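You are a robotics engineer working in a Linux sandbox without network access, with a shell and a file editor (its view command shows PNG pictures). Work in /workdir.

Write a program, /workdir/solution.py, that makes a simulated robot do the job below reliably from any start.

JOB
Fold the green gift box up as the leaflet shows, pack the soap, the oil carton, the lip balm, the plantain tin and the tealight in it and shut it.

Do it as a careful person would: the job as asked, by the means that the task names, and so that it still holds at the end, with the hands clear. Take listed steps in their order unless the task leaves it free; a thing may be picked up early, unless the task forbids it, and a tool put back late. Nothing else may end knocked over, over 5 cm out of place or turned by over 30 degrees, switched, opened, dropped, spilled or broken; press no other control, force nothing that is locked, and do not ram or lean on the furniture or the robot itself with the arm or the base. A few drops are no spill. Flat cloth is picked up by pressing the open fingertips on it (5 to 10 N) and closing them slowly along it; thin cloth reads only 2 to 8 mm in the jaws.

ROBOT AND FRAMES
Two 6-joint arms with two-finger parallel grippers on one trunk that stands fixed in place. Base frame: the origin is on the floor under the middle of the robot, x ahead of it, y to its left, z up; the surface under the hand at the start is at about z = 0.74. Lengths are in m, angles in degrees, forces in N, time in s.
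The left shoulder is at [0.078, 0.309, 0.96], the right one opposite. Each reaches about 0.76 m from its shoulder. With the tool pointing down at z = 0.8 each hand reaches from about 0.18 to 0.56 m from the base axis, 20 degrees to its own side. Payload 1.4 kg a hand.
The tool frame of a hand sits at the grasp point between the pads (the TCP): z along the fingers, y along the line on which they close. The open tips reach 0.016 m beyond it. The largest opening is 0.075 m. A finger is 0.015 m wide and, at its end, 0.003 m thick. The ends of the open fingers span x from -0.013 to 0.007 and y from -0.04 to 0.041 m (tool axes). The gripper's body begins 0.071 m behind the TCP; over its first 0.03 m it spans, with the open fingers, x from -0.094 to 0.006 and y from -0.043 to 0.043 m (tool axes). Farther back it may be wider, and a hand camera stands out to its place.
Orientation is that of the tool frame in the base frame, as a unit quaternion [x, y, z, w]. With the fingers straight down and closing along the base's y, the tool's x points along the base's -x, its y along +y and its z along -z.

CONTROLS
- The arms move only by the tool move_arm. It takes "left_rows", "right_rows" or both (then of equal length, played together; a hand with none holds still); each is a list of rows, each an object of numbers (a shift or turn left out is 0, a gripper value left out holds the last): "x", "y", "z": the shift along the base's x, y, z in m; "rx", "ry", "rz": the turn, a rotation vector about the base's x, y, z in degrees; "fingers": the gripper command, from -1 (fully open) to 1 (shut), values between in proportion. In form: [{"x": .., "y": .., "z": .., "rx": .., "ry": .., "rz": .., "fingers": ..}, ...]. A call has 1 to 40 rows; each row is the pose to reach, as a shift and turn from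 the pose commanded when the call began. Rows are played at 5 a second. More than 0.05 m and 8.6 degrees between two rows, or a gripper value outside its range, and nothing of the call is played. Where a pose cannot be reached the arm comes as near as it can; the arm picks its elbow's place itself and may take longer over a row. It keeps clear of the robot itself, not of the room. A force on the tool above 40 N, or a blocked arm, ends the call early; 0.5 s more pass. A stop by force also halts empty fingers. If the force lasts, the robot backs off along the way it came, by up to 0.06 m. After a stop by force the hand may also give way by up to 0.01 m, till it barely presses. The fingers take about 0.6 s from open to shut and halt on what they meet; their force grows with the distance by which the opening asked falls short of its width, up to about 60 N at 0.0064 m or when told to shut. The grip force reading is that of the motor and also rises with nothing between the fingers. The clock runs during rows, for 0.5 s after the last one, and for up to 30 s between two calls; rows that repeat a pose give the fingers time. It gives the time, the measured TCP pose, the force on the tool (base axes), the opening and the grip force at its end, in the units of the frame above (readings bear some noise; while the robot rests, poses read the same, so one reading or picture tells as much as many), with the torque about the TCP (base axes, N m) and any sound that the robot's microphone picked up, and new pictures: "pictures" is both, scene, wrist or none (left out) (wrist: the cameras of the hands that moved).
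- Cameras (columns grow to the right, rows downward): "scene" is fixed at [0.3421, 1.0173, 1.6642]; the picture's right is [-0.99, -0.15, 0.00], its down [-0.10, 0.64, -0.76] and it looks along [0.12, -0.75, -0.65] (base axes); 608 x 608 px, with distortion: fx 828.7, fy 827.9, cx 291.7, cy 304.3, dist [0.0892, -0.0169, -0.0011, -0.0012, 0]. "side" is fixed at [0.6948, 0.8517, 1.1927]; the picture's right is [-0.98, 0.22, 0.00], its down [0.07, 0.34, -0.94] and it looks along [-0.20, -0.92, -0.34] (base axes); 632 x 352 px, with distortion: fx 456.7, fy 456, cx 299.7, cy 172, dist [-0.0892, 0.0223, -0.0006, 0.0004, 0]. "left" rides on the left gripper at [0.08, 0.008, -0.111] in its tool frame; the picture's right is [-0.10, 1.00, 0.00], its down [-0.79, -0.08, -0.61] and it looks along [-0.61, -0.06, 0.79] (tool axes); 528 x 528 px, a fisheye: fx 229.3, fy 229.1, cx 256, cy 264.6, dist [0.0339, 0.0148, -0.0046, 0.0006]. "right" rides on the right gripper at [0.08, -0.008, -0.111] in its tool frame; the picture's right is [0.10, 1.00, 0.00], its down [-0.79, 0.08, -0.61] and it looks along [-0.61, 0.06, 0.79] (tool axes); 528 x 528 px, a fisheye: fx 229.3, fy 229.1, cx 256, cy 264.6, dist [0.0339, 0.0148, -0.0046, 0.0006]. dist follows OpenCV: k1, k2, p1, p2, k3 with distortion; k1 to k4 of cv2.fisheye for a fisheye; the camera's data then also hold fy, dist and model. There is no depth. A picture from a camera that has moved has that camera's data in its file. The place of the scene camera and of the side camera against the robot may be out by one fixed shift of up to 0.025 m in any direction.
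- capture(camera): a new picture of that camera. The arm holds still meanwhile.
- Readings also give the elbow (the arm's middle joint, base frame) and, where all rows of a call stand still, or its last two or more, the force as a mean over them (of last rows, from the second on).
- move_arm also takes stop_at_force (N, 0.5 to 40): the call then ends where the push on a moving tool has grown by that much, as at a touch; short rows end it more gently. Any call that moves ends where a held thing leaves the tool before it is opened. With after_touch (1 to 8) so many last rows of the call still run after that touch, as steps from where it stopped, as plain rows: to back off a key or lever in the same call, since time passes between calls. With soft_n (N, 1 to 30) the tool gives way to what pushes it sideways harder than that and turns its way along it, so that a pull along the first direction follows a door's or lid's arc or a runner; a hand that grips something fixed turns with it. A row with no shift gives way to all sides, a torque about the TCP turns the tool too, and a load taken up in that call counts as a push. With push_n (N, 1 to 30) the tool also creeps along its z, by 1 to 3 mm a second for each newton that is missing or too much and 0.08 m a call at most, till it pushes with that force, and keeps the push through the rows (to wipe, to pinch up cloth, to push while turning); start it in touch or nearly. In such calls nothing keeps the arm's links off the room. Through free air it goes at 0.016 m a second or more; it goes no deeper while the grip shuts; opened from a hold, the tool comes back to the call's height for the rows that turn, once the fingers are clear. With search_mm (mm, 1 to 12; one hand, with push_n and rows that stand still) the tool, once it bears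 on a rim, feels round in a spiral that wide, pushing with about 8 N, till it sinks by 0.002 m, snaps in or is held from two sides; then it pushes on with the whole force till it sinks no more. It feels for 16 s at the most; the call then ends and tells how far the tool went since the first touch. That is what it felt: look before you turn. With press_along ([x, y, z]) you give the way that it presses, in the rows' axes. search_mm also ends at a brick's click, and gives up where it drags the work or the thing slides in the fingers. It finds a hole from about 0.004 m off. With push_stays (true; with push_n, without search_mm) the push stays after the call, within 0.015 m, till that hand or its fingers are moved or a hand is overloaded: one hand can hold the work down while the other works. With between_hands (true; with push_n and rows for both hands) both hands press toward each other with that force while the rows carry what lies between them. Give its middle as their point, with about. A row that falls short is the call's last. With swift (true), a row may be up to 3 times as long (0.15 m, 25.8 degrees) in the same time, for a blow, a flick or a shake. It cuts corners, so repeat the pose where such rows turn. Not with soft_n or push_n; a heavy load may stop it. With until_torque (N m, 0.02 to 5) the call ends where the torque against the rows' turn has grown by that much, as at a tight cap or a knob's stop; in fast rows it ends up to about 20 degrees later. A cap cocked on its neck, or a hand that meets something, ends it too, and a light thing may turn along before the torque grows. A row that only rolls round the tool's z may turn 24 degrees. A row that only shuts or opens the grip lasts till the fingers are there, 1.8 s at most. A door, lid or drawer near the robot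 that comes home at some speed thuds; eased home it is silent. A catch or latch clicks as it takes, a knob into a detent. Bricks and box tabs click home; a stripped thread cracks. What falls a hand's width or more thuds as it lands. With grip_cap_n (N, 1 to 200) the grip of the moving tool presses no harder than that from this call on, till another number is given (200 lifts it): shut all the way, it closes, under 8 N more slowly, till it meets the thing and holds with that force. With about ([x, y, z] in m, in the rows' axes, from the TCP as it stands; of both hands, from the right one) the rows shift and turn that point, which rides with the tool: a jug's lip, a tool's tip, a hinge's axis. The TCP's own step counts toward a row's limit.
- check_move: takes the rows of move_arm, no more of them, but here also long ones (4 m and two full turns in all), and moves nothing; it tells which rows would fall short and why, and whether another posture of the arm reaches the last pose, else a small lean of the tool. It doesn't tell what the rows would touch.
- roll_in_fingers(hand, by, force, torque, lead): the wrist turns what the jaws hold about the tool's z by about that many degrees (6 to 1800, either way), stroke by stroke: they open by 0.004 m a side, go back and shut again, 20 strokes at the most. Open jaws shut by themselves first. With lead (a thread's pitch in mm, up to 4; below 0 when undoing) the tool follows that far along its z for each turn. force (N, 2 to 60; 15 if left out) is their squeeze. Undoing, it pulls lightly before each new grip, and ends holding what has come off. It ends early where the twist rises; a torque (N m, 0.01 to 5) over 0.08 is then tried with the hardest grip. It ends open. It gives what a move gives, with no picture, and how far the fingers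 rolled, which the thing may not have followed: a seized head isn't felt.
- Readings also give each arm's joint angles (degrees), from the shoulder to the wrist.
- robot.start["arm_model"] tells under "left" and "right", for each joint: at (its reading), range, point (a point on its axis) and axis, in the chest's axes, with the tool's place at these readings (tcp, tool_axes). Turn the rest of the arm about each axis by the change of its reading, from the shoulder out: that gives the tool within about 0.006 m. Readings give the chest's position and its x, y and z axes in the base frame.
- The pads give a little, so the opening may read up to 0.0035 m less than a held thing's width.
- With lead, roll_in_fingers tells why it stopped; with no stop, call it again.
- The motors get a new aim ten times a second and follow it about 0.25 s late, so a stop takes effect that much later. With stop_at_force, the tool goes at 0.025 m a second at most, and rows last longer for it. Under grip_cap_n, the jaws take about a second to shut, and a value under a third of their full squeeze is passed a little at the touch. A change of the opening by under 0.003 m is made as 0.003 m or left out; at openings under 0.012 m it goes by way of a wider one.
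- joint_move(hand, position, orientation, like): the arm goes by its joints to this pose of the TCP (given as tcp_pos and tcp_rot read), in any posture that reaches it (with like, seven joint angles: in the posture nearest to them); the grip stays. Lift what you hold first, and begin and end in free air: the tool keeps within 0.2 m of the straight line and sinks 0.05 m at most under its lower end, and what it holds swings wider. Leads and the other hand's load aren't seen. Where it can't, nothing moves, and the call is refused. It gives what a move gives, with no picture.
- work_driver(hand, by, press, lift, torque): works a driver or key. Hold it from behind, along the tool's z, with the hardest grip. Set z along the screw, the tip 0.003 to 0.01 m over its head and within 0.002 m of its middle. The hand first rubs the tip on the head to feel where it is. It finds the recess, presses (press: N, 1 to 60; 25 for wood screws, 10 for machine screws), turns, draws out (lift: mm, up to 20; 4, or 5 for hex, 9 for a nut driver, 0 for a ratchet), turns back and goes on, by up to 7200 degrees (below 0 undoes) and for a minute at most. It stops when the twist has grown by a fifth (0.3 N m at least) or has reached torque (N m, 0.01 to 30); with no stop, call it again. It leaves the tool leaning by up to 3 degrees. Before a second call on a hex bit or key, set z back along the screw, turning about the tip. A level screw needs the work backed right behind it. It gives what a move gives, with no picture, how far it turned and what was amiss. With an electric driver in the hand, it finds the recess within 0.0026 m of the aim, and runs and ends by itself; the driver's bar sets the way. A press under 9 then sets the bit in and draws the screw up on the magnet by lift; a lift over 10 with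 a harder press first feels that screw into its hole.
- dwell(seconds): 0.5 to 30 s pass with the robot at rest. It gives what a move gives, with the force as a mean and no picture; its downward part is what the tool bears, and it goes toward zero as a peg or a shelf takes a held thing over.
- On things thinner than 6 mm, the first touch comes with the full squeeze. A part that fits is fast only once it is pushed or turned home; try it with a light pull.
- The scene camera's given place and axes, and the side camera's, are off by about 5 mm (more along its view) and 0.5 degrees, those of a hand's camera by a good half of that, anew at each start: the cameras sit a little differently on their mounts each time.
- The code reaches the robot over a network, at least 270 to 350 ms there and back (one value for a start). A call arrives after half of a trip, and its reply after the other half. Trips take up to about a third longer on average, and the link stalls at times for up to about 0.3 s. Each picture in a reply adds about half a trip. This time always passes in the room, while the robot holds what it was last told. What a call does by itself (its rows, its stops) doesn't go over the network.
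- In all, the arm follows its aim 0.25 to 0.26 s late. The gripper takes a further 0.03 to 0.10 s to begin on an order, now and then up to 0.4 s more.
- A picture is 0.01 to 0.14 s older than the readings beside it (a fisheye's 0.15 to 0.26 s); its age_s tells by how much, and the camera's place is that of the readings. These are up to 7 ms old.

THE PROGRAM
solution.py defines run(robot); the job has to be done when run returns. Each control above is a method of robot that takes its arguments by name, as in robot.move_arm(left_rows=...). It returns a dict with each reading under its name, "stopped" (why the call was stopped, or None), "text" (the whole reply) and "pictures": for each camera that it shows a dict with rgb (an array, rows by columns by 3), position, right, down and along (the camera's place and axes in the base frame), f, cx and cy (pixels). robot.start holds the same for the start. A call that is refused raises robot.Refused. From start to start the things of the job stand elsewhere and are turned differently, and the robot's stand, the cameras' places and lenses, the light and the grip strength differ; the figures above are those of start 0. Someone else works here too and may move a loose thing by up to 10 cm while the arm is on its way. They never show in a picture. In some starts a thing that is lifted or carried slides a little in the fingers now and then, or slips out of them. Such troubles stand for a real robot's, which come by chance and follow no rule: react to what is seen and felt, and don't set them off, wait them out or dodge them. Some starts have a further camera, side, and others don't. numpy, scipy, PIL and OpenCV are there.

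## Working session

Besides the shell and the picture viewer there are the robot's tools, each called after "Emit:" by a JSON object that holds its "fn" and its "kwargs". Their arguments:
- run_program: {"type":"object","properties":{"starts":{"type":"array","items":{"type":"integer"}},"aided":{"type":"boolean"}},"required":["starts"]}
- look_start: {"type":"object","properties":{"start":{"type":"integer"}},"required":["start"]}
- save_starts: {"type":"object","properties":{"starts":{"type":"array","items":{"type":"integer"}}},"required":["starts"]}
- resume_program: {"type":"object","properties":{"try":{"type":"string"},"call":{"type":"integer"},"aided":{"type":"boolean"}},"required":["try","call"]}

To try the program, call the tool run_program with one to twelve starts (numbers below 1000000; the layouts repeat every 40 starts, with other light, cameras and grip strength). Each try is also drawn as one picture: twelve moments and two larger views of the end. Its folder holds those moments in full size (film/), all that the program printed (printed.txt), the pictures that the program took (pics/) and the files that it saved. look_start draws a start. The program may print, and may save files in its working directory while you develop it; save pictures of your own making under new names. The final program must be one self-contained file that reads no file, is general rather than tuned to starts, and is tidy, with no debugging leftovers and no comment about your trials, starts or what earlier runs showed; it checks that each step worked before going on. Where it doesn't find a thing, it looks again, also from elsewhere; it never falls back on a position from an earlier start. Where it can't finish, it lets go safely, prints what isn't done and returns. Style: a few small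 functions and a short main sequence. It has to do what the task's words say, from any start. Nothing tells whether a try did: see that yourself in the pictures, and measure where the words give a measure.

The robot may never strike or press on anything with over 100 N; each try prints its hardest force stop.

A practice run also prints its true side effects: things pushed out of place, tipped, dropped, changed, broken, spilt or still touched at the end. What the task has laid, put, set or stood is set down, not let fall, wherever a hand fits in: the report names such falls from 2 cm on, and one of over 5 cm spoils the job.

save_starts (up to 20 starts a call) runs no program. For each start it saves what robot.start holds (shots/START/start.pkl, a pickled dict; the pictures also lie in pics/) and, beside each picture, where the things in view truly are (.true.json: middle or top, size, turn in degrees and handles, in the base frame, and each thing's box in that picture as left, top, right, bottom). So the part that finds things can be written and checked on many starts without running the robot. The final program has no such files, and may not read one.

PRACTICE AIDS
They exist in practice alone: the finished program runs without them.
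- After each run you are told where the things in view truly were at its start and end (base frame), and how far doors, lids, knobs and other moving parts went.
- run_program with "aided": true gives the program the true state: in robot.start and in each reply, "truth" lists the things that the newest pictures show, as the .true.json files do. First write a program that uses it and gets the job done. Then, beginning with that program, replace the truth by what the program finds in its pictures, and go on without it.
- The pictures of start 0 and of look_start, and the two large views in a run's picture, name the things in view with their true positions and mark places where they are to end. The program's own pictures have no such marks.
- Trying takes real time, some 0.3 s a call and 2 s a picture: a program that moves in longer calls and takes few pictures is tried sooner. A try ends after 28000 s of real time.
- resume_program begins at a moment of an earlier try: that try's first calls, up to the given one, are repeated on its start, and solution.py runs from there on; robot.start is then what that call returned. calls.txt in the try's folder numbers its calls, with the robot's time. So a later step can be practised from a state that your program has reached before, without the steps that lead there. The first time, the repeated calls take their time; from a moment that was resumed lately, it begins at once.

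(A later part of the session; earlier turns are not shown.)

```bash
cd /workdir; cat src/1_base.py src/2_vision.py
```

```text
"""Folds the green gift box, packs five things in it and shuts it.

Lengths are in mm, angles in degrees, forces in N. The box's frame has its origin under the middle
of its floor, u along the front wall and v toward it. A panel's angle is 0 where it lies flat.
"""
import re
from collections import namedtuple
from itertools import product

import cv2
import numpy as np
from scipy.ndimage import map_coordinates
from scipy.spatial.transform import Rotation

TABLE = 740.0


class Failed(Exception):
    """A step could not be done."""


class Blocked(Failed):
    """A move ended early."""


# ---------------------------------------------------------------- geometry

def sin(a):
    return np.sin(np.radians(a))


def cos(a):
    return np.cos(np.radians(a))


def atan(y, x):
    return np.degrees(np.arctan2(y, x))


def rx(a):
    c, s = cos(a), sin(a)
    return np.array([[1, 0, 0], [0, c, -s], [0, s, c]])


def ry(a):
    c, s = cos(a), sin(a)
    return np.array([[c, 0, s], [0, 1, 0], [-s, 0, c]])


def rz(a):
    c, s = cos(a), sin(a)
    return np.array([[c, -s, 0], [s, c, 0], [0, 0, 1]])


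def pose(position, turn=np.eye(3)):
    T = np.eye(4)
    T[:3, :3], T[:3, 3] = turn, position
    return T


def nudge(six):
    """The pose of a shift and a rotation vector."""
    return pose(six[:3], Rotation.from_rotvec(six[3:], degrees=True).as_matrix())


def between(A, B):
    """The shift and the rotation vector that lead from pose A to pose B."""
    turn = Rotation.from_matrix(B[:3, :3] @ A[:3, :3].T)
    return np.r_[B[:3, 3] - A[:3, 3], turn.as_rotvec(degrees=True)]


def line(A, B, step, turn, least=1):
    """Evenly spaced poses after A up to B."""
    d = between(A, B)
    n = int(max(np.linalg.norm(d[:3]) / step, np.linalg.norm(d[3:]) / turn, least - 1)) + 1
    parts = [nudge(d * k / n) for k in range(1, n + 1)]
    return [pose(A[:3, 3] + P[:3, 3], P[:3, :3] @ A[:3, :3]) for P in parts]


def carry(T, points):
    return np.asarray(points) @ T[:3, :3].T + T[:3, 3]


def on_table(x, y, yaw):
    return pose([x, y, TABLE], rz(yaw))


# ---------------------------------------------------------------- the arms' geometry

LEFT, RIGHT = -1, 1
NAME = {LEFT: "left", RIGHT: "right"}
DOWN = np.diag([-1.0, 1, -1])
LOWEST = np.array([-148, -88, 2, -88, 2, -118.0])
HIGHEST = np.array([173, 118, 175, 88, 178, 118.0])
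WRIST_TO_TCP = np.array([44, 0, 166.3])
TIP = np.array([-2, 0, 16.0])


def shoulder(hand):
    return np.array([60, -300 * hand, 960.0])


def links(hand, q):
    """The frames of an arm's links; the last is the tool's."""
    base = rz(hand * q[0])
    upper = pose(shoulder(hand) + base @ [20, 0, 0], base @ ry(q[1]))
    lower = upper @ pose([0, 0, 264], ry(q[2] - 90))
    pitch = lower @ pose([245, 0, 60], ry(q[3] - 90))
    wrist = pitch @ pose([0, 0, -74], rx(hand * (90 - q[4])))
    tool = wrist @ pose([0, 0, 0], rz(-hand * q[5]) @ DOWN) @ pose(WRIST_TO_TCP)
    return pose(shoulder(hand), base), upper, lower, pitch, wrist, tool


def tool_at(hand, q):
    return links(hand, q)[-1]


def joints_for(hand, T):
    """The joint angles for a tool pose, and how far they are from the arm's limits."""
    w = carry(T, -WRIST_TO_TCP) - shoulder(hand)
    heading = atan(w[1], w[0])
    M = rz(-heading) @ T[:3, :3] @ DOWN
    pitch, swing = atan(M[0, 2], M[2, 2]), atan(-M[1, 2], np.hypot(M[0, 2], M[2, 2]))
    r, z = np.hypot(w[0], w[1]) - 20 + 74 * sin(pitch), w[2] + 74 * cos(pitch)
    a, b, span = 264, np.hypot(245, 60), np.hypot(r, z)
    bend = np.degrees(np.arccos(np.clip((span ** 2 - a * a - b * b) / (2 * a * b), -1, 1)))
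    lift, elbow = atan(r, z) - atan(b * sin(bend), a + b * cos(bend)), bend + atan(60, 245)
    q = np.array([hand * heading, lift, elbow, pitch + 180 - lift - elbow, 90 - hand * swing,
                  -hand * atan(M[1, 0], M[1, 1])])
    return q, min((q - LOWEST).min(), (HIGHEST - q).min(), a + b - span)


def torques(hand, q, load):
    """The joint torques that put a force and a moment on the tool."""
    F = links(hand, q)
    axes = hand * F[0][:3, 2], F[1][:3, 1], F[2][:3, 1], F[3][:3, 1], -hand * F[4][:3, 0], -hand * F[4][:3, 2]
    levers = F[5][:3, 3] - np.array([F[k][:3, 3] for k in (0, 1, 2, 3, 4, 4)])
    return np.c_[np.cross(axes, levers), axes] @ load


# ---------------------------------------------------------------- the blank

CARD = 2.8
Panel = namedtuple("Panel", "parent hinge out outline")


def lay_out():
    """The flat blank: each panel's parent, a point on its crease, its way from there, its outline."""
    def across(parent, v, out, half):
        return Panel(parent, (0, v), out, np.array(half + [(-a, b) for a, b in half[::-1]]))

    panels = {
        "floor": across(None, 0, 90, [(101.5, 66.5), (101.5, -66.5)]),
        "front": across("floor", 66.5, 90, [(100.3, 115.5), (100.3, 66.5)]),
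        "top": across("front", 115.5, 90, [(97.5, 122.4), (97.5, 115.5)]),
        "inner": across("top", 122.4, 90, [(37, 169.5), (38, 172.5), (71, 172.5), (72, 169.5),
                                           (94.6, 169.5), (97.5, 122.4)]),
        "back": across("floor", -66.5, -90, [(100.3, -66.5), (100.3, -115.7)]),
        "lid": across("back", -115.7, -90, [(97, -115.7), (97, -238.6)]),
        "flap": across("lid", -238.6, -90, [(90.5, -238.6), (79.8, -276)]),
    }
    for g, end in ((-1, "near"), (1, "far")):
        for name, parent, hinge, out, outline in (
            ("side", "floor", (101.5, 0), 90 - 90 * g,
             [(101.5, 63.2), (149.1, 63.2), (149.1, -63.2), (101.5, -63.2)]),
            ("front ear", end + " side", (101.5, 63.2), 90,
             [(103, 123.3), (137.7, 123.3), (147.3, 103), (147.4, 63.2), (103, 63.2)]),
            ("back ear", end + " side", (101.5, -63.2), -90,
             [(103, -63.2), (147.4, -63.2), (147.3, -97), (138, -117.1), (103, -117.1)]),
            ("wing", "lid", (97, -190), 90 - 90 * g,
             [(97, -119.8), (110.6, -125.8), (120.8, -136.4), (130.4, -151.7), (136.9, -167),
              (136.9, -213), (97, -229)]),
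        ):
            panels[f"{end} {name}"] = Panel(parent, (g * hinge[0], hinge[1]), out,
                                            np.array(outline)[::g] * [g, 1])
    return panels


PANELS = lay_out()
INDEX = {name: k for k, name in enumerate(PANELS)}


def panel_poses(angles):
    """Where the panels are in the box's frame, as moves from their places in the flat blank."""
    poses = [np.eye(4)]
    for name, panel in list(PANELS.items())[1:]:
        turn = rz(panel.out) @ ry(-angles.get(name, 0)) @ rz(-panel.out)
        hinge = np.array([*panel.hinge, CARD / 2])
        poses.append(poses[INDEX[panel.parent]] @ pose(hinge - turn @ hinge, turn))
    return np.array(poses)


def with_children(names):
    found = set(names)
    for name, panel in PANELS.items():
        if panel.parent in found:
            found.add(name)
    return sorted(INDEX[name] for name in found)


def sides_of(outline):
    """The start, the run and the outward normal of each side of a clockwise outline."""
    runs = np.roll(outline, -1, 0) - outline
    return zip(outline, runs, runs[:, ::-1] * [-1, 1] / np.linalg.norm(runs, axis=1)[:, None])


def edge_points(step=4):
    rows = [(*(start + run * (i + 0.5) / n), 0, *normal, 0, k)
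            for k, panel in enumerate(PANELS.values()) for start, run, normal in sides_of(panel.outline)
            for n in [int(np.linalg.norm(run) / step)] if n > 1 for i in range(n)]
    rows = np.array(rows)
    return rows[:, :3], rows[:, 3:6], rows[:, 6].astype(int)


def bounds(outline):
    """The planes round a panel as rows (normal, distance); its two faces come first."""
    hull = cv2.convexHull(np.float32(outline), clockwise=True)[:, 0]
    rim = [(*normal, 0, normal @ start) for start, _, normal in sides_of(hull)]
    return np.array([(0, 0, 1, CARD), (0, 0, -1, 0), *rim])


EDGE, EDGE_NORMAL, EDGE_PANEL = edge_points()
BOUNDS = [bounds(panel.outline) for panel in PANELS.values()]


def place(poses, panels, points):
    """Points of the flat blank, each carried by the pose of its panel."""
    return np.einsum("nij,nj->ni", poses[panels, :3, :3], points) + poses[panels, :3, 3]


# ---------------------------------------------------------------- pictures

class Picture:
    """A camera's picture with its lens. Points and rays are in the camera's frame."""

    def __init__(self, data):
        u, _, vt = np.linalg.svd(np.c_[data["right"], data["down"], data["along"]])
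        self.pose = pose(1000 * np.array(data["position"]), u @ vt)
        self.focal, self.centre = np.array([data["f"], data["fy"]]), np.array([data["cx"], data["cy"]])
        self.dist, self.fisheye = np.array(data["dist"]), data["model"] == "fisheye"
        self.rgb = cv2.GaussianBlur(np.float32(data["rgb"]), (0, 0), 0.7)
        red, green, blue = self.rgb.transpose(2, 0, 1)
        self.value = self.rgb.max(2)
        self.green = (green - red) / (green + red + 20)
        self.card = np.float32((self.green > 0.06) & (green > blue)) - ((self.green < -0.05) & (self.value > 45))

    def bent(self, r):
        """How far from the picture's middle the lens puts what an ideal one puts at r."""
        terms = self.dist[:4] if self.fisheye else self.dist[:2]
        return r * (1 + sum(k * r ** (2 * n + 2) for n, k in enumerate(terms)))

    def project(self, P):
        side = np.hypot(P[..., 0], P[..., 1]) + 1e-9
        r = self.bent(np.arctan2(side, P[..., 2]) if self.fisheye else side / P[..., 2])
        return self.centre + self.focal * P[..., :2] * (r / side)[..., None]

    def rays(self, pixels):
        flat = (pixels - self.centre) / self.focal
        seen = r = np.linalg.norm(flat, axis=-1, keepdims=True) + 1e-9
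        for _ in range(12):
            r = r * seen / self.bent(r)
        off = r if self.fisheye else np.arctan(r)
        return np.concatenate([flat / seen * np.sin(off), np.cos(off)], -1)

    def pixels(self, stride):
        rows, columns = self.value.shape
        return np.mgrid[:columns:stride, :rows:stride].reshape(2, -1).T


def sample(layer, pixels):
    return map_coordinates(layer, [pixels[..., 1], pixels[..., 0]], order=1)


def slopes(function, x, scale):
    """A function's value and its derivatives."""
    value = function(x)
    return value, np.array([(function(x + d) - value) / d.sum() for d in np.diag(scale * 1e-3)]).T


def robust_step(miss, J, offset, weight, spread):
    """The step that takes the misses toward zero, heeding the prior and slighting outliers."""
    step = np.zeros(len(offset))
    for _ in range(5):
        w = 1 / (1 + ((miss + J @ step) / spread) ** 2) / (3 * spread) ** 2
        info = J.T @ (J * w[:, None]) + weight
        step = -np.linalg.solve(info, J.T @ (w * miss) + weight @ offset)
    return step, info


FINGER_OUTLINE = np.array([
    [-36, 0, -30], [-31.1, 0, -22], [-27.3, 0, -16], [-23.6, 0, -10], [-20.3, 0, -5], [-17.1, 0, 0],
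    [-12.9, 0, 5], [-7.6, 0, 11], [-5, 0.3, 15.4], [6, 3.6, 8], [6, 5.1, 0], [6, 6.9, -10],
    [6, 8.9, -16], [6, 11.4, -22], [6, 14.8, -30], [6, 18.1, -38]])


def camera_mount(picture, stated, width):
    """The pose of a hand's camera in the tool's frame, from the outline of the fingers it sees."""
    def outline(x):
        view = np.linalg.inv(stated @ nudge(x))
        return np.array([picture.project(carry(view, (FINGER_OUTLINE + [0, width / 2, 0]) * [1, g, 1]))
                         for g in (1, -1)])

    light = np.log(picture.value + 60)
    x, scale = np.zeros(6), np.array([3, 3, 3, 0.3, 0.3, 0.3])
    for reach in (18, 12, 8, 5, 3, 2, 2):
        pixels = outline(x)
        normal = np.gradient(pixels, axis=1)[..., ::-1] * [[[1, -1]], [[-1, 1]]]
        normal = (normal / np.linalg.norm(normal, axis=-1, keepdims=True)).reshape(-1, 2)
        pixels, s = pixels.reshape(-1, 2), np.arange(-reach, reach + 0.01, 0.1)
        outside, inside, deep = (sample(light, pixels[:, None] + (s + d)[:, None] * normal[:, None])
                                 for d in (1, -1, -2))
        rise = outside - inside - 0.5 * np.maximum(deep - 4.9, 0)
        found, ok = pixels + s[rise.argmax(1), None] * normal, rise.max(1) > 0.15
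        miss, J = slopes(lambda x: ((outline(x).reshape(-1, 2) - found) * normal).sum(1)[ok], x, scale)
        x = x + robust_step(miss, J, x, np.diag((3 * scale) ** -2), max(reach / 5, 0.4))[0]
    return stated @ nudge(x)


def render(poses, panels, rays, behind=None):
    """How far each ray goes to the given panels, and whether it ends on a green face there."""
    depth, green = behind or (np.full(len(rays), np.inf), np.zeros(len(rays), bool))
    for k in panels:
        normals = BOUNDS[k][:, :3] @ poses[k, :3, :3].T
        slope = np.float32(normals) @ rays.T + np.float32(1e-9)
        t = np.float32(BOUNDS[k][:, 3] + normals @ poses[k, :3, 3])[:, None] / slope
        entry = np.where(slope < 0, t, 0)
        near = entry.max(0)
        hit = (near > 0) & (near < depth) & (near < np.where(slope > 0, t, np.inf).min(0))
        depth, green = np.where(hit, near, depth), np.where(hit, entry[:2].max(0) == near, green)
    return depth, green


def green_edges(picture, poses, panels):
    """The edge points at which the picture should turn from green to card edge or table."""
    pick = np.isin(EDGE_PANEL, panels)
    owner, points = EDGE_PANEL[pick], EDGE[pick]
    up, out = poses[owner, :3, 2], np.einsum("nij,nj->ni", poses[owner, :3, :3], EDGE_NORMAL[pick])
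    points = points + np.outer((place(poses, owner, points) * up).sum(1) < 0, [0, 0, CARD])
    X = place(poses, owner, points)
    pixels = picture.project(X)
    normal = (picture.project(X + 0.1 * np.cross(up, out)) - pixels)[:, ::-1] * [1, -1]
    normal *= np.sign(((picture.project(X + 0.1 * out) - pixels) * normal).sum(1))[:, None]
    normal /= np.linalg.norm(normal, axis=1)[:, None] + 1e-12
    distance = np.linalg.norm(X, axis=1)
    ok = (pixels > 5).all(1) & (pixels < np.array(picture.value.shape[::-1]) - 5).all(1)
    ok &= X[:, 2] > 0.42 * distance
    for offset, expected in ((-2.5, True), (1, False), (3, False)):
        depth, green = render(poses, range(len(PANELS)), np.float32(picture.rays(pixels + offset * normal)))
        ok &= (green == expected) & (depth > 0.9 * distance)
    return points[ok], owner[ok], pixels[ok], normal[ok]


def nearest_edges(picture, pixels, normal, reach):
    """Where the green ends along each normal, if it does within reach."""
    s = np.arange(-reach - 2.5, reach + 2.6, 0.5)
    path = pixels[:, None] + s[:, None] * normal[:, None]
    G, card = sample(picture.green, path), sample(picture.card, path)
    ends = (G[:, 4:-6] > 0.02) & (G[:, 5:-5] <= 0.02) & (card[:, :-10] > 0.5) & (card[:, 10:] < -0.5)
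    i, k = np.arange(len(pixels)), np.where(ends, abs(s[4:-6]), np.inf).argmin(1)
    inside, outside = G[i, k + 4], G[i, k + 5]
    return ends[i, k], pixels + (s[k + 4] + 0.5 * (inside - 0.02) / (inside - outside + 1e-9))[:, None] * normal


def fit_edges(pictures, model, prior, cov, start, panels, reaches):
    """Fits parameters to the green edges. The model gives the panels' poses in each camera's frame.

    Returns the parameters, their covariance and, for each picture, how many edge points it bears out.
    """
    x, weight = start, np.linalg.inv(cov)
    for reach in reaches:
        found = []
        for picture, poses in zip(pictures, model(x)):
            points, owner, pixels, normal = green_edges(picture, poses, panels)
            ok, ends = nearest_edges(picture, pixels, normal, reach if picture.fisheye else max(2, reach / 3))
            found.append((picture, points[ok], owner[ok], ends[ok], normal[ok]))

        def misses(x):
            return [((picture.project(place(poses, owner, points)) - ends) * normal).sum(1)
                    for poses, (picture, points, owner, ends, normal) in zip(model(x), found)]

        miss, J = slopes(lambda x: np.concatenate(misses(x)), x, np.sqrt(np.diag(cov)))
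        step, info = robust_step(miss, J, x - prior, weight, max(reach / 4, 0.5))
        x = x + step
    return x, np.linalg.inv(info), [int((abs(miss) < 1).sum()) for miss in misses(x)]


def best_angles(pictures, views, angles, choices):
    """Of the choices for some panels' angles, the one whose look the pictures match best."""
    moving = with_children(choices[0])
    still = [k for k in INDEX.values() if k not in moving]
    options = np.array([panel_poses({**angles, **choice}) for choice in choices])
    pick = np.isin(EDGE_PANEL, moving)
    swept = np.concatenate([place(poses, EDGE_PANEL[pick], EDGE[pick]) for poses in options[::3]])
    scores = np.zeros(len(choices))
    for picture, view in zip(pictures, views):
        seen = picture.project(carry(view, swept)).clip(-500, 1100)
        region = cv2.fillConvexPoly(np.zeros(picture.value.shape, np.uint8), cv2.convexHull(np.int32(seen)), 1)
        pixels = picture.pixels(2)
        pixels = pixels[(region * picture.card)[pixels[:, 1], pixels[:, 0]] != 0]
        rays, card = np.float32(picture.rays(pixels)), picture.card[pixels[:, 1], pixels[:, 0]]
        behind = render(view @ options[0], still, rays)
        scores += [card @ render(view @ poses, moving, rays, behind)[1] for poses in options]
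    return choices[scores.argmax()]


def best_place(picture, camera, angles, panels, guess):
    """The box's x, y and yaw at which its panels cover the most green; the guess, if it is nearly as good."""
    def cover(options):
        seen = picture.project(np.array([carry(view @ on_table(*option), points) for option in options]))
        return sample(card, seen).mean(1)

    grid = np.mgrid[-148:150:10, -274:175:10].reshape(2, -1).T
    owner, k = np.nonzero([(grid @ planes[2:, :2].T < planes[2:, 3]).all(1) & (k in panels)
                           for k, planes in enumerate(BOUNDS)])
    points = place(panel_poses(angles), owner, np.c_[grid[k], np.full(len(k), CARD / 2)])
    view, best, card = np.linalg.inv(camera), guess, cv2.GaussianBlur(picture.card, (0, 0), 2)
    for reach in ([135, 135, 32], [40, 40, 10], [12, 12, 3]):
        options = best + np.mgrid[-1:1:9j, -1:1:9j, -1:1:9j].reshape(3, -1).T * reach
        best = options[cover(options).argmax()]
    return best if np.diff(cover([guess, best]))[0] > 0.05 else guess


# Colours as log(red / green) and log(green / blue), less those of the table's wood.
COLOURS = {"wood": (0, 0), "grey": (-0.2, -0.3), "green": (-0.65, -0.1), "yellow": (-0.03, 0.4),
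           "purple": (0.11, -0.8), "pink": (0.24, -0.48), "blue": (-0.5, -0.65)}


def patches(picture, colour):
    """The convex outlines of the patches of a colour."""
    hue = -np.diff(np.log(picture.rgb + 8), axis=2)
    hue -= np.median(hue[(hue[..., 0] > 0.15) & (hue[..., 1] > 0.2) & (picture.value > 70)], axis=0)
    nearest = np.argmin([((hue - centre) ** 2).sum(2) for centre in COLOURS.values()], axis=0)
    mask = np.uint8((nearest == list(COLOURS).index(colour)) & (picture.value > 35))
    for clean in (cv2.MORPH_OPEN, cv2.MORPH_DILATE):
        mask = cv2.morphologyEx(mask, clean, np.ones((3, 3), np.uint8))
    outlines = cv2.findContours(mask, cv2.RETR_EXTERNAL, cv2.CHAIN_APPROX_SIMPLE)[0]
    return [cv2.convexHull(np.float32(outline)) for outline in outlines if cv2.contourArea(outline) > 70]


class Thing:
    """Something to pack: a carton, or a round thing if it is as long as wide. Its yaw is that of its length."""

    def __init__(self, name, colour, size, slot):
        self.name, self.colour, self.slot = name, colour, slot
        self.length, self.width, self.height = size
        self.round, self.spot = self.length == self.width, None
        around = np.arange(0, 360, 15)
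        shape = np.c_[cos(around), sin(around)]
        self.outline = (shape if self.round else np.clip(shape * 2 ** 0.5, -1, 1)) * size[:2] / 2

    def rim(self, spot=None, height=None):
        level = np.full(len(self.outline), self.height if height is None else height)
        return carry(on_table(*(self.spot if spot is None else spot)), np.c_[self.outline, level])

    def sightings(self, picture, camera, floor=0):
        """Where the patches of its colour would put it, each with how well its outline fits there."""
        def fit(x):
            levels = [self.height] if self.round else [0, self.height]
            solid = np.concatenate([self.rim(x[:3], floor + level) for level in levels])
            hull = cv2.convexHull(np.float32(picture.project(carry(view, solid))))
            hull = np.float32(hull + (hull - hull.mean(0)) * x[3] / 100)
            shared = cv2.intersectConvexConvex(hull, patch)[0]
            return shared / (cv2.contourArea(hull) + cv2.contourArea(patch) - shared) - (x[3] / 50) ** 2

        view, found = np.linalg.inv(camera), []
        for patch in patches(picture, self.colour):
            ray = camera[:3, :3] @ picture.rays(np.array(cv2.minAreaRect(patch)[0]))
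            level = TABLE + floor + self.height * (1 if self.round else 0.5)
            x, y, _ = camera[:3, 3] + ray * (level - camera[2, 3]) / ray[2]
            if ray[2] < -0.4 and 150 < x < 750 and abs(y) < 750:
                best = max((np.array([x, y, yaw, 0]) for yaw in range(-90, 90, 10)), key=fit)
                for step in (4, 4, 2, 2, 2, 1, 1, 1, 0.5, 0.5):
                    best = max(best + step * np.r_[np.zeros((1, 4)), np.eye(4), -np.eye(4)], key=fit)
                found.append((fit(best), best[:3]))
        return found
```

```bash
cd /workdir; cat src/3_arms.py src/4_plan.py
```

```text
# ---------------------------------------------------------------- moving

OPEN = 75.0
FRICTION = np.array([0.45, 1.3, 0.9, 0.65, 0.55, 0.7])  # how far each joint trails its aim
STIFFNESS = np.radians([80, 80, 80, 30, 10, 10]) * 1000  # N mm a degree

# A true pose of the tool, the opening to ask for, and the force and moment to put on the work.
Way = namedtuple("Way", "pose width load", defaults=[np.zeros(6)])


def push(lever, force):
    return np.r_[force, np.cross(lever, force)]


def lifted(way, height):
    return way._replace(pose=pose([0, 0, height]) @ way.pose)


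class Arm:
    """One arm, moved so as to make up for its soft joints and its false readings."""

    def __init__(self, cell, hand):
        self.cell, self.hand, self.name = cell, hand, NAME[hand]
        self.sent = self.reading()
        self.way = Way(self.sent, OPEN)
        self.error, self.lead, self.adrift = np.zeros(6), np.zeros(6), False
        picture = Picture(cell.reply["pictures"][self.name])
        self.mount = camera_mount(picture, np.linalg.inv(self.sent) @ picture.pose, self.width())

    def reading(self):
        position, turn = (self.cell.reply[f"{self.name}_tcp_{what}"] for what in ("pos", "rot"))
        return pose(1000 * np.array(position), Rotation.from_quat(turn).as_matrix())

    def width(self):
        return 1000 * self.cell.reply[self.name + "_width"]

    def joints(self):
        return joints_for(self.hand, self.reading())[0]

    def where(self):
        return tool_at(self.hand, self.joints() + self.error)

    def miss(self, T):
        """What the fingertips lack to be where pose T has them."""
        return carry(T, TIP) - carry(self.where(), TIP)

    def move(self, *ways, step=30, turn=6, wait=0, cap=200):
        rows, before = [], joints_for(self.hand, self.way.pose)[0]
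        for way in ways:
            last = self.way
            least = 1 + max(np.linalg.norm((way.load - last.load)[:3]) / 4, abs(way.width - last.width) / 30)
            poses = line(last.pose, way.pose, step, turn, least)
            for k, T in enumerate(poses, 1):
                share, q = k / len(poses), joints_for(self.hand, T)[0]
                self.lead, before = np.clip(self.lead + 6 * (q - before), -FRICTION, FRICTION), q
                give = torques(self.hand, q, last.load + share * (way.load - last.load)) / STIFFNESS
                aim = np.clip(q - self.error + give + self.lead, LOWEST + 4, HIGHEST - 4)
                rows.append((tool_at(self.hand, aim), last.width + share * (way.width - last.width)))
            self.way = way
        self.play(rows + rows[-1:] * wait, cap)

    def settle(self, times=1, cap=200):
        """Corrects what is left between the pose and its aim."""
        for _ in range(times):
            if np.linalg.norm(self.miss(self.way.pose)) > 1.2:
                q = self.joints()
                short = joints_for(self.hand, self.way.pose)[0] - self.error - q
                ahead = joints_for(self.hand, self.sent)[0] - q
                further = short + np.sign(short) * np.maximum(0.9 * FRICTION, ahead * np.sign(short))
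                ahead = np.where(abs(short) > 0.08, further, ahead)
                self.lead = np.clip(ahead - short, -FRICTION, FRICTION)
                self.play([(tool_at(self.hand, q + ahead), self.way.width)] * 2, cap)

    def guide(self, *ways, cap):
        """Goes through the ways one by one, adding what the fingertips lag behind."""
        extra = np.zeros(3)
        for way in ways:
            self.move(way._replace(pose=pose(extra) @ way.pose), step=10, wait=1, cap=cap)
            extra += 0.5 * self.miss(way.pose)
            extra *= min(1, 20 / np.linalg.norm(extra))

    def play(self, aims, cap=200):
        """Sends aims as rows. A stop because card slid out of the fingers does not end them."""
        while aims:
            starts = [self.sent] + [T for T, _ in aims]
            aims = [(T, width) for start, (end, width) in zip(starts, aims) for T in line(start, end, 48, 8.3)]
            rows = [dict(zip(("x", "y", "z", "rx", "ry", "rz"),
                             (between(self.sent, T) / [1000, 1000, 1000, 1, 1, 1]).tolist()),
                         fingers=float(np.clip(1 - 2 * width / OPEN, -1, 1))) for T, width in aims[:40]]
            reply = self.cell.call("move_arm", **{self.name + "_rows": rows}, grip_cap_n=cap, pictures="none")
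            self.sent, done = aims[len(rows) - 1][0], len(rows)
            if reply["stopped"] or "out of reach" in reply["text"]:
                row = re.search(r"row (\d+)", reply["stopped"] or "")
                self.after_stop()
                if "held thing" not in (reply["stopped"] or ""):
                    self.way, self.lead = Way(self.where(), self.width()), np.zeros(6)
                    raise Blocked(reply["stopped"] or "out of reach")
                done = max(0, min(int(row.group(1)) if row else done, done) - 2)
                aims[done:done + 1] = [(T, aims[done][1]) for T in line(self.sent, aims[done][0], 48, 8, 4)]
            aims = aims[done:]

    def after_stop(self):
        """A stop leaves both arms aiming where they stand, so one that was pressing presses anew."""
        other = self.cell.arms[-self.hand]
        pressing = other.sent
        for arm in (self, other):
            arm.sent, arm.adrift = arm.reading(), True
        if other.way.load.any():
            other.play([(T, other.way.width) for T in line(other.sent, pressing, 15, 4)])

    def realign(self):
        """In free air after a stop, tells the robot the aim outright."""
        if self.adrift:
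            try:
                self.cell.call("joint_move", hand=self.name, position=(self.sent[:3, 3] / 1000).tolist(),
                               orientation=Rotation.from_matrix(self.sent[:3, :3]).as_quat().tolist())
                self.adrift = False
            except self.cell.robot.Refused:
                pass

    def travel(self, way, cap=200):
        """Goes up, over everything on the table, and down to a way."""
        def over(T):
            low = carry(T, hand_points(max(way.width, self.way.width)))[:, 2].min()
            return pose([0, 0, max(0, clear - low)]) @ T

        clear = max(self.cell.edges()[:, 2].max(), TABLE + 50) + 25
        first, last = (joints_for(self.hand, over(T))[0] for T in (self.way.pose, way.pose))
        path = [over(tool_at(self.hand, q)) for q in np.linspace(first, last, int(abs(last - first).max() / 5) + 2)]
        self.move(Way(path[0], self.way.width), *[Way(T, way.width) for T in path[1:]], way, step=45, turn=8, cap=cap)

    def park(self):
        home = Way(pose([280, -450 * self.hand, 960], rz(-30 * self.hand) @ DOWN), OPEN)
        if np.linalg.norm(between(self.way.pose, home.pose)) > 1:
            self.travel(home)
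        self.realign()

    def rise(self):
        """Takes the weight off and leaves upward."""
        free = Way(self.way.pose, self.way.width)
        self.move(*[lifted(free, z) for z in (0, 5, 12, 25, 60)])


# ---------------------------------------------------------------- the robot and what it knows

ANY_ANGLE = range(-2, 132, 2)
JOINT_ERROR = [0.6, 0.9, 1.5, 1.8, 1.3, 2.7]


class Cell:
    """The robot with its beliefs: the box's place and angles, the scene camera's and the joints' errors."""

    def __init__(self, robot):
        self.robot, self.reply, self.heard = robot, robot.start, ""
        self.arms = {hand: Arm(self, hand) for hand in NAME}
        self.angles = dict.fromkeys(list(PANELS)[1:], 0.0)
        self.spot = np.array([420.0, 0, 0])
        self.errors = np.zeros(18)
        self.errors_cov = np.diag(np.r_[[12] * 3, [0.4] * 3, JOINT_ERROR, JOINT_ERROR] ** 2)
        self.things, self.table_edge = [], 0

    def call(self, control, **arguments):
        reply = getattr(self.robot, control)(**arguments)
        self.reply = {**self.reply, **reply}
        self.heard += " ".join(re.findall(r"heard.*", reply["text"]))
        return reply

    def capture(self, camera):
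        return Picture(self.call("capture", camera=camera)["pictures"][camera])

    def box(self):
        return on_table(*self.spot)

    def edges(self, without=()):
        """Points on the panels' edges, in the base frame."""
        pick = ~np.isin(EDGE_PANEL, with_children(without))
        return place(self.box() @ panel_poses(self.angles), EDGE_PANEL[pick], EDGE[pick])

    def park(self):
        for arm in sorted(self.arms.values(), key=lambda arm: arm.way.load.any()):
            if arm.way.load.any():
                arm.rise()
            arm.park()

    def look(self, arm=None, *loose):
        """Finds the box anew with the scene camera and with an arm's own.

        Each of loose names panels that may have turned, with the angles to try for them.
        Returns the pictures, each with its camera's true pose.
        """
        if arm:
            arm.realign()
            self.call("dwell", seconds=0.5)
        pictures = [self.capture("scene")] + ([self.capture(arm.name)] if arm else [])
        joints = arm.joints() if arm else None
        own = slice(12, 18) if arm and arm.hand == RIGHT else slice(6, 12)

        def cameras(x):
            own_camera = [tool_at(arm.hand, joints + x[own] + x[18:24]) @ arm.mount] if arm else []
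            return [pictures[0].pose @ nudge(x[:6]), *own_camera]

        def views(x):
            return np.linalg.inv(cameras(x)) @ on_table(*x[24:27])

        def fit(start, panels, reaches):
            angles = np.array(list(self.angles.values()))
            cov = np.diag(np.r_[np.zeros(18), [0.7] * 6, 8, 8, 3, np.where(angles < 2, 0.3, 2.5)] ** 2)
            cov[:18, :18] = self.errors_cov
            return fit_edges(pictures, lambda x: views(x)[:, None] @ panel_poses(dict(zip(self.angles, x[27:]))),
                             np.r_[self.errors, np.zeros(6), self.spot, angles], cov,
                             np.r_[start[:27], angles], panels, reaches)

        moving = with_children([name for group in loose for name in group])
        still = [k for k in INDEX.values() if k not in moving]
        self.spot = best_place(pictures[0], pictures[0].pose @ nudge(self.errors[:6]), self.angles, still, self.spot)
        x = fit(np.r_[self.errors, np.zeros(6), self.spot], still, (25, 18, 12, 7, 4, 3))[0]
        for group in loose:
            choices = [dict(zip(group, angles)) for angles in product(*group.values())]
            self.angles.update(best_angles(pictures, views(x), self.angles, choices))
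        x, cov, self.support = fit(x, list(INDEX.values()), (5, 3, 2))
        self.errors, self.errors_cov, self.spot = x[:18], cov[:18, :18], x[24:27]
        self.angles = dict(zip(self.angles, x[27:]))
        if arm:
            arm.error = x[own] + x[18:24]
        return list(zip(pictures, cameras(x)))


# ---------------------------------------------------------------- choosing postures

# The arm as balls: link, middle, radius.
BALLS = [(1, (0, 0, 130), 45), (2, (30, 0, 40), 50), (2, (110, 0, 60), 40), (2, (180, 0, 60), 40),
         (3, (0, 0, 0), 65), (3, (0, 0, -37), 65), (4, (0, 0, 0), 65), (5, (-44, 0, -110), 35),
         (5, (-70, 25, -70), 25), (5, (-70, -25, -70), 25), (5, (-15, 25, -70), 25), (5, (-15, -25, -70), 25),
         (5, (30, 0, -120), 15), (5, (80, 0, -115), 25)]
FINGER_BALLS = (-3, 8, 6), (-12, -18, 12), (-12, -45, 16), (-60, -45, 16)
TRUNK = 145
INNER, OUTER = -1, 1

# A way to do a step: the hand, the poses it passes, a penalty, and the values that define it.
Option = namedtuple("Option", "hand ways cost style")


def hand_points(width):
    """The corners of the fingers' bases, of the gripper and its camera, and last the two fingertips."""
    return np.array([(x, g * (width / 2 + 26), -55) for g in (1, -1) for x in (6, -88)]
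                    + [(x, y, -71) for x in (-94, 6) for y in (-43, 43)]
                    + [(100, 0, -100), (0, width / 2, 16), (0, -width / 2, 16)])


def gap(A, B):
    return (np.linalg.norm(A[:, None, :3] - B[:, :3], axis=2) - A[:, 3:] - B[:, 3]).min()


def room(hand, ways):
    """The least margin of the ways to the joints' ends, the table and the trunk, and the balls they sweep."""
    margin, swept = np.inf, []
    for way in ways:
        q, reserve = joints_for(hand, way.pose)
        if reserve < 0:
            return reserve, None
        frames = links(hand, q)
        fingers = [(5, (x, g * (way.width / 2 + r), z), r) for g in (1, -1) for x, z, r in FINGER_BALLS]
        balls = np.array([(*carry(frames[k], p), r) for k, p, r in BALLS + fingers])
        high = balls[4:][balls[4:, 2] > TABLE + 90]
        margin = min(margin, 2 * reserve, (high[:, 0] - high[:, 3]).min(initial=np.inf) - TRUNK,
                     carry(way.pose, hand_points(way.width)[:-2])[:, 2].min() - TABLE - 5)
        swept.append(balls)
    return margin, np.vstack(swept)


def obstacles(cell, without=()):
    """The raised panels' edges and the things on the table, as balls."""
    edges = cell.edges([name for name in without if name in PANELS])[::2]
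    balls = [(*p, -13) for p in edges[edges[:, 2] > TABLE + 8]]
    balls += [(*p, -4) for thing in cell.things if thing.name not in without for p in thing.rim()]
    return np.array(balls + [(0, 0, 0, 0)])


def ranked(options, in_the_way=None):
    """The options that can be done, best first, each with its score and the balls it sweeps."""
    found = []
    for option in options:
        margin, balls = room(option.hand, option.ways)
        if margin > 0 and in_the_way is not None:
            margin = min(margin, gap(balls, in_the_way))
        if margin > 0:
            found.append((min(margin, 28) - option.cost, option, balls))
    return sorted(found, key=lambda entry: -entry[0])


def pointing(point, R, force=0):
    """The way with the shut fingertips on a point, pressing down."""
    return Way(pose(point - R @ TIP, R), 0, push(R @ TIP, [0, 0, -force]))


def holds(cell, hand, spots):
    """Options for pinning the blank down with the shut fingers."""
    for spot, tilt, turn, roll in product(spots, (0, 15, 30, 42), (-35, 0, 35), (-60, 0, 60)):
        point = carry(cell.box(), [*spot, CARD])
        x, y, _ = point - shoulder(hand)
        R = rz(atan(y, x) + turn) @ ry(-tilt) @ rz(roll) @ DOWN
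        cost = 0.05 * abs(tilt - 15) + 0.02 * (abs(roll) + abs(turn)) + 0.2 * max(0, 300 - np.hypot(x, y))
        if point[0] > cell.table_edge + 20:
            yield Option(hand, [pointing(point, R)], cost, (spot, R))


def best_pair(cell, options, spots):
    """The best option for the work together with a hold for the other hand, and their score."""
    best, in_the_way, found = (-np.inf, None, None), obstacles(cell), {}
    for score, work, balls in ranked(options):
        if score <= best[0]:
            break
        if work.hand not in found:
            found[work.hand] = ranked(holds(cell, -work.hand, spots), in_the_way)
        for hold_score, hold, hold_balls in found[work.hand]:
            if min(score - hold.cost, hold_score - work.cost) > best[0]:
                apart = gap(balls, hold_balls) - 22
                total = min(score - hold.cost, hold_score - work.cost, apart - work.cost - hold.cost)
                if apart > 0 and total > best[0]:
                    best = total, work, hold
    return best


def in_plane(box, spot, out, flip, sway):
    """Ways of a hand that closes in the upright plane through a spot, with x along the heading out.

    Each puts one fingertip at (x, z) with the tool leaning inward; inner and outer are the
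    forces (outward, downward) that the two fingertips put on the work.
    """
    plane = box @ pose([*spot, 0], rz(out))

    def at(x, z, lean, width, tip=INNER, inner=(0, 0), outer=(0, 0), ask=None):
        R = plane[:3, :3] @ ry(-lean) @ rx(sway) @ rz(90 * flip) @ DOWN
        levers = {g: R @ (TIP - [0, flip * g * width / 2, 0]) for g in (INNER, 0, OUTER)}
        load = sum(push(levers[g], plane[:3, :3] @ [f[0], 0, -f[1]]) for g, f in ((INNER, inner), (OUTER, outer)))
        return Way(pose(carry(plane, [x, 0, z]) - levers[tip], R), width if ask is None else ask, load)

    return at


def on_panel(box, name, point, along, flip):
    """Ways with the fingertips on both faces of a panel at a point, pointing along a heading in it."""
    def at(angles, width, back=0):
        R = rz(along) @ np.array([[0, 0, 1], [-flip, 0, 0], [0, -flip, 0]])
        grasp = pose([*point, CARD / 2] - R @ (TIP + [0, 0, back]), R)
        return Way(box @ panel_poses(angles)[INDEX[name]] @ grasp, width)

    return at


def stances(sways=range(-40, 41, 10)):
    return [(hand, flip, sway) for hand, flip, sway in product(NAME, (1, -1), sways) if sway * flip > -25]
```

```bash
cd /workdir; cat src/5_fold.py
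```

```text
# ---------------------------------------------------------------- folding

# How far a panel reaches from its crease, and how far from the crease's middle it may be worked.
SIZES = {"side": (47.6, 40), "wing": (40, 8), "flap": (37.4, 60), "top": (54, 20), "front": (50.4, 20)}


def approach(arm, way, *loose):
    """Goes to a way above the work and looks from there."""
    arm.travel(way)
    arm.cell.look(arm, *loose)


def attempts(what, count, done):
    """Counts tries at a step until it is done."""
    for k in range(count):
        if done():
            return
        yield k
    if not done():
        raise Failed(what)


def pin(cell, hold, force):
    """Sets the shut fingers on the blank and presses it down."""
    arm, (spot, R) = cell.arms[hold.hand], hold.style
    approach(arm, pointing(carry(cell.box(), [*spot, 80]), R))
    arm.move(*[pointing(carry(cell.box(), [*spot, CARD + z]), R, press) for z, press in
               ((30, 0), (20, 0), (12, 0), (7, 0), (3, 0), (0, 0), (0, 2), (0, 5), (0, 9), (0, force))])


def fold_of(cell, name):
    return cell.angles[name] + (cell.angles["inner"] if name == "top" else 0)


def is_flat(cell, name):
    return name != "front" and fold_of(cell, name) < 9


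def strokes(cell, name, lean):
    """The stances for the next stroke at a panel, best first."""
    panel, (length, span), options = PANELS[name], SIZES[name.split()[-1]], []
    for (hand, flip, sway), aside in product(stances(), np.linspace(-span, span, 5 if span > 30 else 3)):
        spot = panel.hinge + rz(panel.out)[:2, 1] * aside
        at = in_plane(cell.box(), spot, panel.out, flip, sway)
        if is_flat(cell, name):
            ways = [at(-6, CARD, 45, OPEN), *[at(length + 6, z, -9, length + 6, OUTER) for z in (0, 20)]]
        else:
            inset = 6 if name == "front" else 0.7 * length
            ways = [at(-inset, CARD, lean, OPEN), at(-inset, CARD, lean, 15), at(-inset, CARD, 0, OPEN)]
        if carry(ways[0].pose, TIP)[0] > cell.table_edge:
            options.append(Option(hand, ways + [at(-25, 65, 0, OPEN)], 0.2 * abs(sway) + 0.06 * abs(aside),
                                  (tuple(spot), panel.out, flip, sway)))
    return ranked(options, obstacles(cell, [name]))


def prise(arm, at, length, lean):
    """Starts a flat panel: one fingertip pins the blank, the other nips the panel's edge and tips it up."""
    width, edge = length + 6, length - 3
    level, anchor = -atan(CARD, width), edge - width
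    arm.move(*[at(length + 6, z, -9, width, OUTER) for z in (20, 8)], step=12)
    arm.settle()
    arm.move(*[at(length + 6, z, -9, width, OUTER, outer=(0, press)) for z, press in ((4, 0), (0, 0), (0, 3))],
             *[at(x, 0, -9, width, OUTER, outer=(-2, 3)) for x in (length + 3, length, edge)],
             *[at(edge, 0, a, width, OUTER, outer=(0, 3)) for a in (-6, level)],
             at(edge, 0, level, width, OUTER, (0, 9.5), (0, 13)))
    arm.way = arm.way._replace(width=0)
    arm.move(at(anchor, CARD, level, width, INNER, (0, 9.5), (0, 13), ask=0), wait=1, cap=8)
    arm.move(at(anchor, CARD, level, width, inner=(0, 17), ask=0),
             *[at(anchor, CARD, a, width - 2, inner=(0, 17), ask=0) for a in np.linspace(level, lean, 8)[1:]],
             turn=8, wait=1, cap=8)
    arm.way = arm.way._replace(width=arm.width())
    return anchor, lean


def set_anchor(arm, at, anchor, width, height):
    arm.move(at(anchor, height + 15, 0, width), at(anchor, 11, 0, width), step=12)
    arm.settle()
    arm.move(at(anchor, 7, 0, width), *[at(anchor, CARD, 0, width, inner=(0, press)) for press in (0, 2, 19)])


def squash(arm, at, length, angle, lean, most):
    """Bends a started panel to most: one fingertip pins the blank, the other finger rolls the panel over."""
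    height, inset = length * sin(angle), min(69 - length * cos(angle), 0.9 * length)
    set_anchor(arm, at, -inset, min(OPEN, inset + length * cos(angle) + 12), height)
    path = []
    for a in np.linspace(0, lean, 8):
        ahead = min(np.degrees(np.arcsin(min((height + inset * sin(a)) / length, 1))), most - a)
        path.append((a, inset * cos(a) + length * cos(ahead) - 3))
        if a + ahead >= most:
            break
    else:
        while -length * cos(most) > inset + (length * sin(most) - CARD / 2) * sin(a) / cos(a) - 1:
            most -= 1
        path += [(a, width) for width in np.linspace(path[-1][1], (inset * sin(most) + CARD / 2) / sin(most - a), 7)[1:]]
    arm.move(*[at(-inset, CARD, a, width, inner=(0, 19)) for a, width in path], turn=8, wait=2, cap=10)
    return -inset, a


def tip_front(arm, at, length, angle, lean):
    """Starts the front wall by the raised panel at its end."""
    inset = np.clip(OPEN - length - 54 * cos(angle) - 4, 4, 9)
    set_anchor(arm, at, -inset, OPEN, 54)
    arm.move(*[at(-inset, CARD, 0, width, inner=(0, 19)) for width in np.linspace(OPEN, inset + length, 5)], cap=10)
    arm.way = arm.way._replace(width=0)
    arm.move(*[at(-inset, CARD, a, inset * cos(a) + length, inner=(0, 19), ask=0)
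               for a in (0, 0, 0, *np.linspace(0, lean, 10))], turn=8, wait=2, cap=10)
    arm.way = arm.way._replace(width=arm.width())
    return -inset, lean


def stroke(arm, name, at, lean, most):
    """Bends a panel further, lets go and looks how it stays."""
    cell, length = arm.cell, SIZES[name.split()[-1]][0]
    try:
        if name == "front":
            anchor, lean = tip_front(arm, at, length, fold_of(cell, "top") + fold_of(cell, name), lean)
        elif is_flat(cell, name):
            anchor, lean = prise(arm, at, length, 45)
        else:
            anchor, lean = squash(arm, at, length, fold_of(cell, name), lean, most)
        arm.move(at(anchor, CARD, lean, OPEN, inner=(0, 12)), at(anchor, CARD, lean - 8, OPEN, inner=(0, 4)),
                 at(anchor, 8, 0.45 * lean, OPEN), at(anchor, 20, 0.2 * lean, OPEN), turn=8)
    except Blocked:
        arm.move(arm.way._replace(width=OPEN))
    arm.move(at(-5 if name == "front" else -25, length + 20, 0, OPEN), turn=8)
    cell.look(arm, {name: ANY_ANGLE})


def crease(cell, name, rest, most=165, lean=45):
    """Creases a panel with one hand until it stays at rest or more; a stance that fails thrice is changed."""
    used = []
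    for _ in attempts(f"the {name} is not creased", 16, lambda: fold_of(cell, name) >= rest):
        found = strokes(cell, name, lean)
        if not found:
            raise Failed(f"the {name} is out of reach")
        keys = [(is_flat(cell, name), option.hand, option.style) for _, option, _ in found]
        key = keys[np.argmax([score - 5 * (used.count(key) // 3) for (score, _, _), key in zip(found, keys)])]
        flat, hand, style = key
        if not used or used[-1][1:] != key[1:]:
            cell.arms[-hand].park()
            approach(cell.arms[hand], in_plane(cell.box(), *style)(-25, 70, 0, OPEN))
        stroke(cell.arms[hand], name, in_plane(cell.box(), *style), lean,
               min(165, most + 8 * sum(not was_flat for was_flat, _, _ in used)))
        used.append(key)


def slide_ways(cell, side, box, flip, sway):
    at = in_plane(box, PANELS[side].hinge, PANELS[side].out, flip, sway)
    return lambda z, width: at(25 * cos(cell.angles[side]) / sin(cell.angles[side]), z, 0, width, 0)


def slide(cell, side, goal):
    """Takes the box by a raised side and slides it to a goal."""
    def there():
        return (abs(cell.spot - goal) < [12, 15, 5]).all()

    for _ in attempts("the box cannot be slid into reach", 4, there):
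        found = ranked(Option(hand, [slide_ways(cell, side, box, flip, sway)(z, 30) for z in (25, 80)
                                     for box in (cell.box(), on_table(*goal))], 0.2 * abs(sway), (flip, sway))
                       for hand, flip, sway in stances(range(-20, 21, 10)))
        if not found:
            raise Failed("the box is out of reach")
        arm, style = cell.arms[found[0][1].hand], found[0][1].style
        cell.arms[-arm.hand].park()
        approach(arm, slide_ways(cell, side, cell.box(), *style)(75, 40))
        start, end = (slide_ways(cell, side, box, *style) for box in (cell.box(), on_table(*goal)))
        arm.move(start(25, 40), start(25, 12), start(25, 0), step=12, wait=1, cap=15)
        arm.move(end(27, 0), step=8, turn=3, wait=1, cap=15)
        arm.move(end(26, 15), end(26, 30), end(75, 40), step=12)
        cell.spot = np.array(goal, float)
        cell.look(arm)


def ear_ways(cell, name, flip, skew, start):
    """The ways to pinch an ear from above, to swing it well past square, and to let it go."""
    side = PANELS[name].parent
    u, v = np.sign(PANELS[name].hinge) * (abs(np.array(PANELS[name].hinge)) + [28, 36])
    grasp = on_panel(cell.box(), name, (u, v), PANELS[side].out + 180 + skew, flip)

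    def at(angle, width=0, back=0):
        return grasp({name: angle, side: 84}, width, back)

    offset = (grasp(cell.angles, 0).pose - at(start).pose)[:3, 3]
    down = [Way(pose(share * offset) @ at(start, 0, back).pose, width)
            for share, width, back in ((1, 55, 45), (1, 55, 0), (0.6, 25, 0), (0, 12, 0), (0, 0, 0))]
    return down, [at(a) for a in np.linspace(start, 150, 12)[1:]], [at(120), at(100, 4), at(90, 20), at(90, 20, 45)]


def ear_pair(cell, name):
    options = []
    for hand, flip, skew, turned in product(NAME, (1, -1), range(-20, 21, 10), (0, 10, 20, 30)):
        style = flip, skew, cell.angles[name] + turned
        down, swing, up = ear_ways(cell, name, *style)
        options.append(Option(hand, [*down[:2], *swing[1::3], up[-1]], 0.2 * abs(skew) + 0.3 * turned, style))
    return best_pair(cell, options, list(product((-50, 0, 50), (-140, -180) if "front" in name else (105, 140))))


def turn_ear(cell, name):
    """Turns an ear in while the other hand pins the blank."""
    for _ in attempts(f"the {name} is not turned in", 4, lambda: cell.angles[name] >= 68):
        cell.park()
        _, work, hold = ear_pair(cell, name)
        if not work:
            raise Failed(f"the {name} is out of reach")
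        arm = cell.arms[work.hand]
        pin(cell, hold, 14)
        approach(arm, ear_ways(cell, name, *work.style)[0][0])
        down, swing, up = ear_ways(cell, name, *work.style)
        arm.move(*down[1:], step=12, wait=1, cap=15)
        arm.move(*swing, turn=8, wait=8, cap=15)
        arm.move(*up, step=12, turn=8)
        cell.look(arm, {name: ANY_ANGLE})
    cell.park()


def roll_ways(cell, u, flip, sway):
    """Ways that push the front wall up from outside, and ways that roll the inner wall over it."""
    at = in_plane(cell.box(), (u, 0), 90, flip, sway)

    def raising(angle, force=0, along=30, out=0, up=0, width=74):
        v = 66.5 + along * cos(angle) + CARD / 2 * sin(angle) + out
        z = CARD / 2 * (1 - cos(angle)) + along * sin(angle) + up
        return at(v, z, -40, width, OUTER, outer=(-force * sin(angle), -0.5 * force * cos(angle)))

    def rolling(angle, inward=0, down=0, squeeze=0):
        top = np.interp(angle, [0, 105, 165, 180], [0, 98, 98, 92])
        v = 66.5 - 6.9 * sin(top) - 25 * sin(angle) + CARD / 2 * cos(angle) - 67.9
        z = 50.4 + 6.9 * cos(top) + 25 * cos(angle) + CARD / 2 * sin(angle) - 25
        return at(67.9, 25, -atan(z, -v), np.hypot(v, z) - squeeze, OUTER, outer=(-inward, down))

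    return at, raising, rolling


def roll_pair(cell):
    options = []
    for (hand, flip, sway), u in product(stances(range(-20, 21, 10)), (-20, 0, 20)):
        at, raising, rolling = roll_ways(cell, u, flip, sway)
        ways = [raising(25, out=15), raising(90), rolling(95), at(68, 14, 0, 34, OUTER)]
        options.append(Option(hand, ways, 0.4 * abs(sway) + 0.1 * abs(u), (u, flip, sway)))
    return best_pair(cell, options, list(product((-50, 0, 50), (-40, -55))))


def lock_front(cell):
    """Rolls the front wall over the ears and squeezes it till its tabs click into the floor."""
    cell.heard = ""
    for _ in attempts("the front wall is not locked", 4, lambda: "click" in cell.heard):
        cell.park()
        _, work, hold = roll_pair(cell)
        if not work:
            raise Failed("the front wall is out of reach")
        arm, start = cell.arms[work.hand], cell.angles["front"]
        pin(cell, hold, 18)
        approach(arm, roll_ways(cell, *work.style)[1](start, out=40, up=40))
        at, raising, rolling = roll_ways(cell, *work.style)
        arm.move(raising(start, along=40, out=25), step=10)
        arm.settle()
        arm.guide(raising(start, out=6), raising(start + 12, 2), raising(55, 4), raising(67, 5), raising(78, 7),
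                  raising(86, 8, 27), raising(90, 9, 25), raising(90, 9, 25, width=60),
                  rolling(90, 7, 2), rolling(97, 4, 5), rolling(106, 2, 6), rolling(118, 2, 6, 1),
                  rolling(130, 3, 6, 1), rolling(142, 4, 5, 1), rolling(152, 4, 4, 1), cap=30)
        arm.move(at(70, 14, 0, 34, OUTER), step=10, wait=1, cap=30)
        arm.settle(2)
        arm.move(at(68, 14, 0, 24, OUTER, ask=0), wait=4, cap=45)
        arm.move(*[at(68, 14, -a, width, OUTER, outer=(0, 3), ask=0) for a, width in ((5, 22), (10, 19), (5, 12), (0, 10))],
                 turn=3, wait=3, cap=45)
        arm.move(at(78, 14, 0, 30, OUTER), wait=2)
        arm.move(at(78, 85, 0, 30, OUTER), step=15)
        cell.angles.update(front=90, top=85, inner=95)
        cell.look(arm, {"front": range(20, 100, 5), "inner": range(0, 101, 10)})
    cell.park()


def lead_ways(cell, flip, sway):
    """The ways to pinch the flap, to raise the lid and the back wall by it, and to let it go."""
    grasp = on_panel(cell.box(), "flap", (0, -263), 90 + sway, flip)

    def at(back, width=0, away=0):
        return grasp({**cell.angles, "back": back, "lid": back / 8}, width, away)

    return ([at(0, 30, 45), at(0, 30), at(0, 12), at(0)], [at(a) for a in range(8, 58, 8)],
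            [at(45), at(35), at(26), at(26, 25), at(26, 25, 45)])


def raise_back(cell):
    """Raises the back wall, with the lid on it, while the other hand pins the floor."""
    for _ in attempts("the back wall is not up", 3, lambda: cell.angles["back"] + cell.angles["lid"] >= 22):
        cell.park()
        options = [Option(hand, [down[0], down[1], *swing[2::2]], 0.3 * abs(sway), (flip, sway))
                   for hand, flip, sway in stances(range(-20, 21, 10))
                   for down, swing, _ in [lead_ways(cell, flip, sway)]]
        _, work, hold = best_pair(cell, options, list(product((-40, 0, 40), (-10, 10))))
        if not work:
            raise Failed("the flap is out of reach")
        arm = cell.arms[work.hand]
        pin(cell, hold, 18)
        approach(arm, lead_ways(cell, *work.style)[0][0])
        down, swing, up = lead_ways(cell, *work.style)
        arm.move(*down[1:], step=12, wait=1, cap=15)
        arm.move(*swing, step=15, wait=6, cap=15)
        arm.move(*up, step=15)
        cell.look(arm, {"back": range(0, 61, 4), "lid": range(-8, 41, 4)}, {"flap": ANY_ANGLE})
    cell.park()
```

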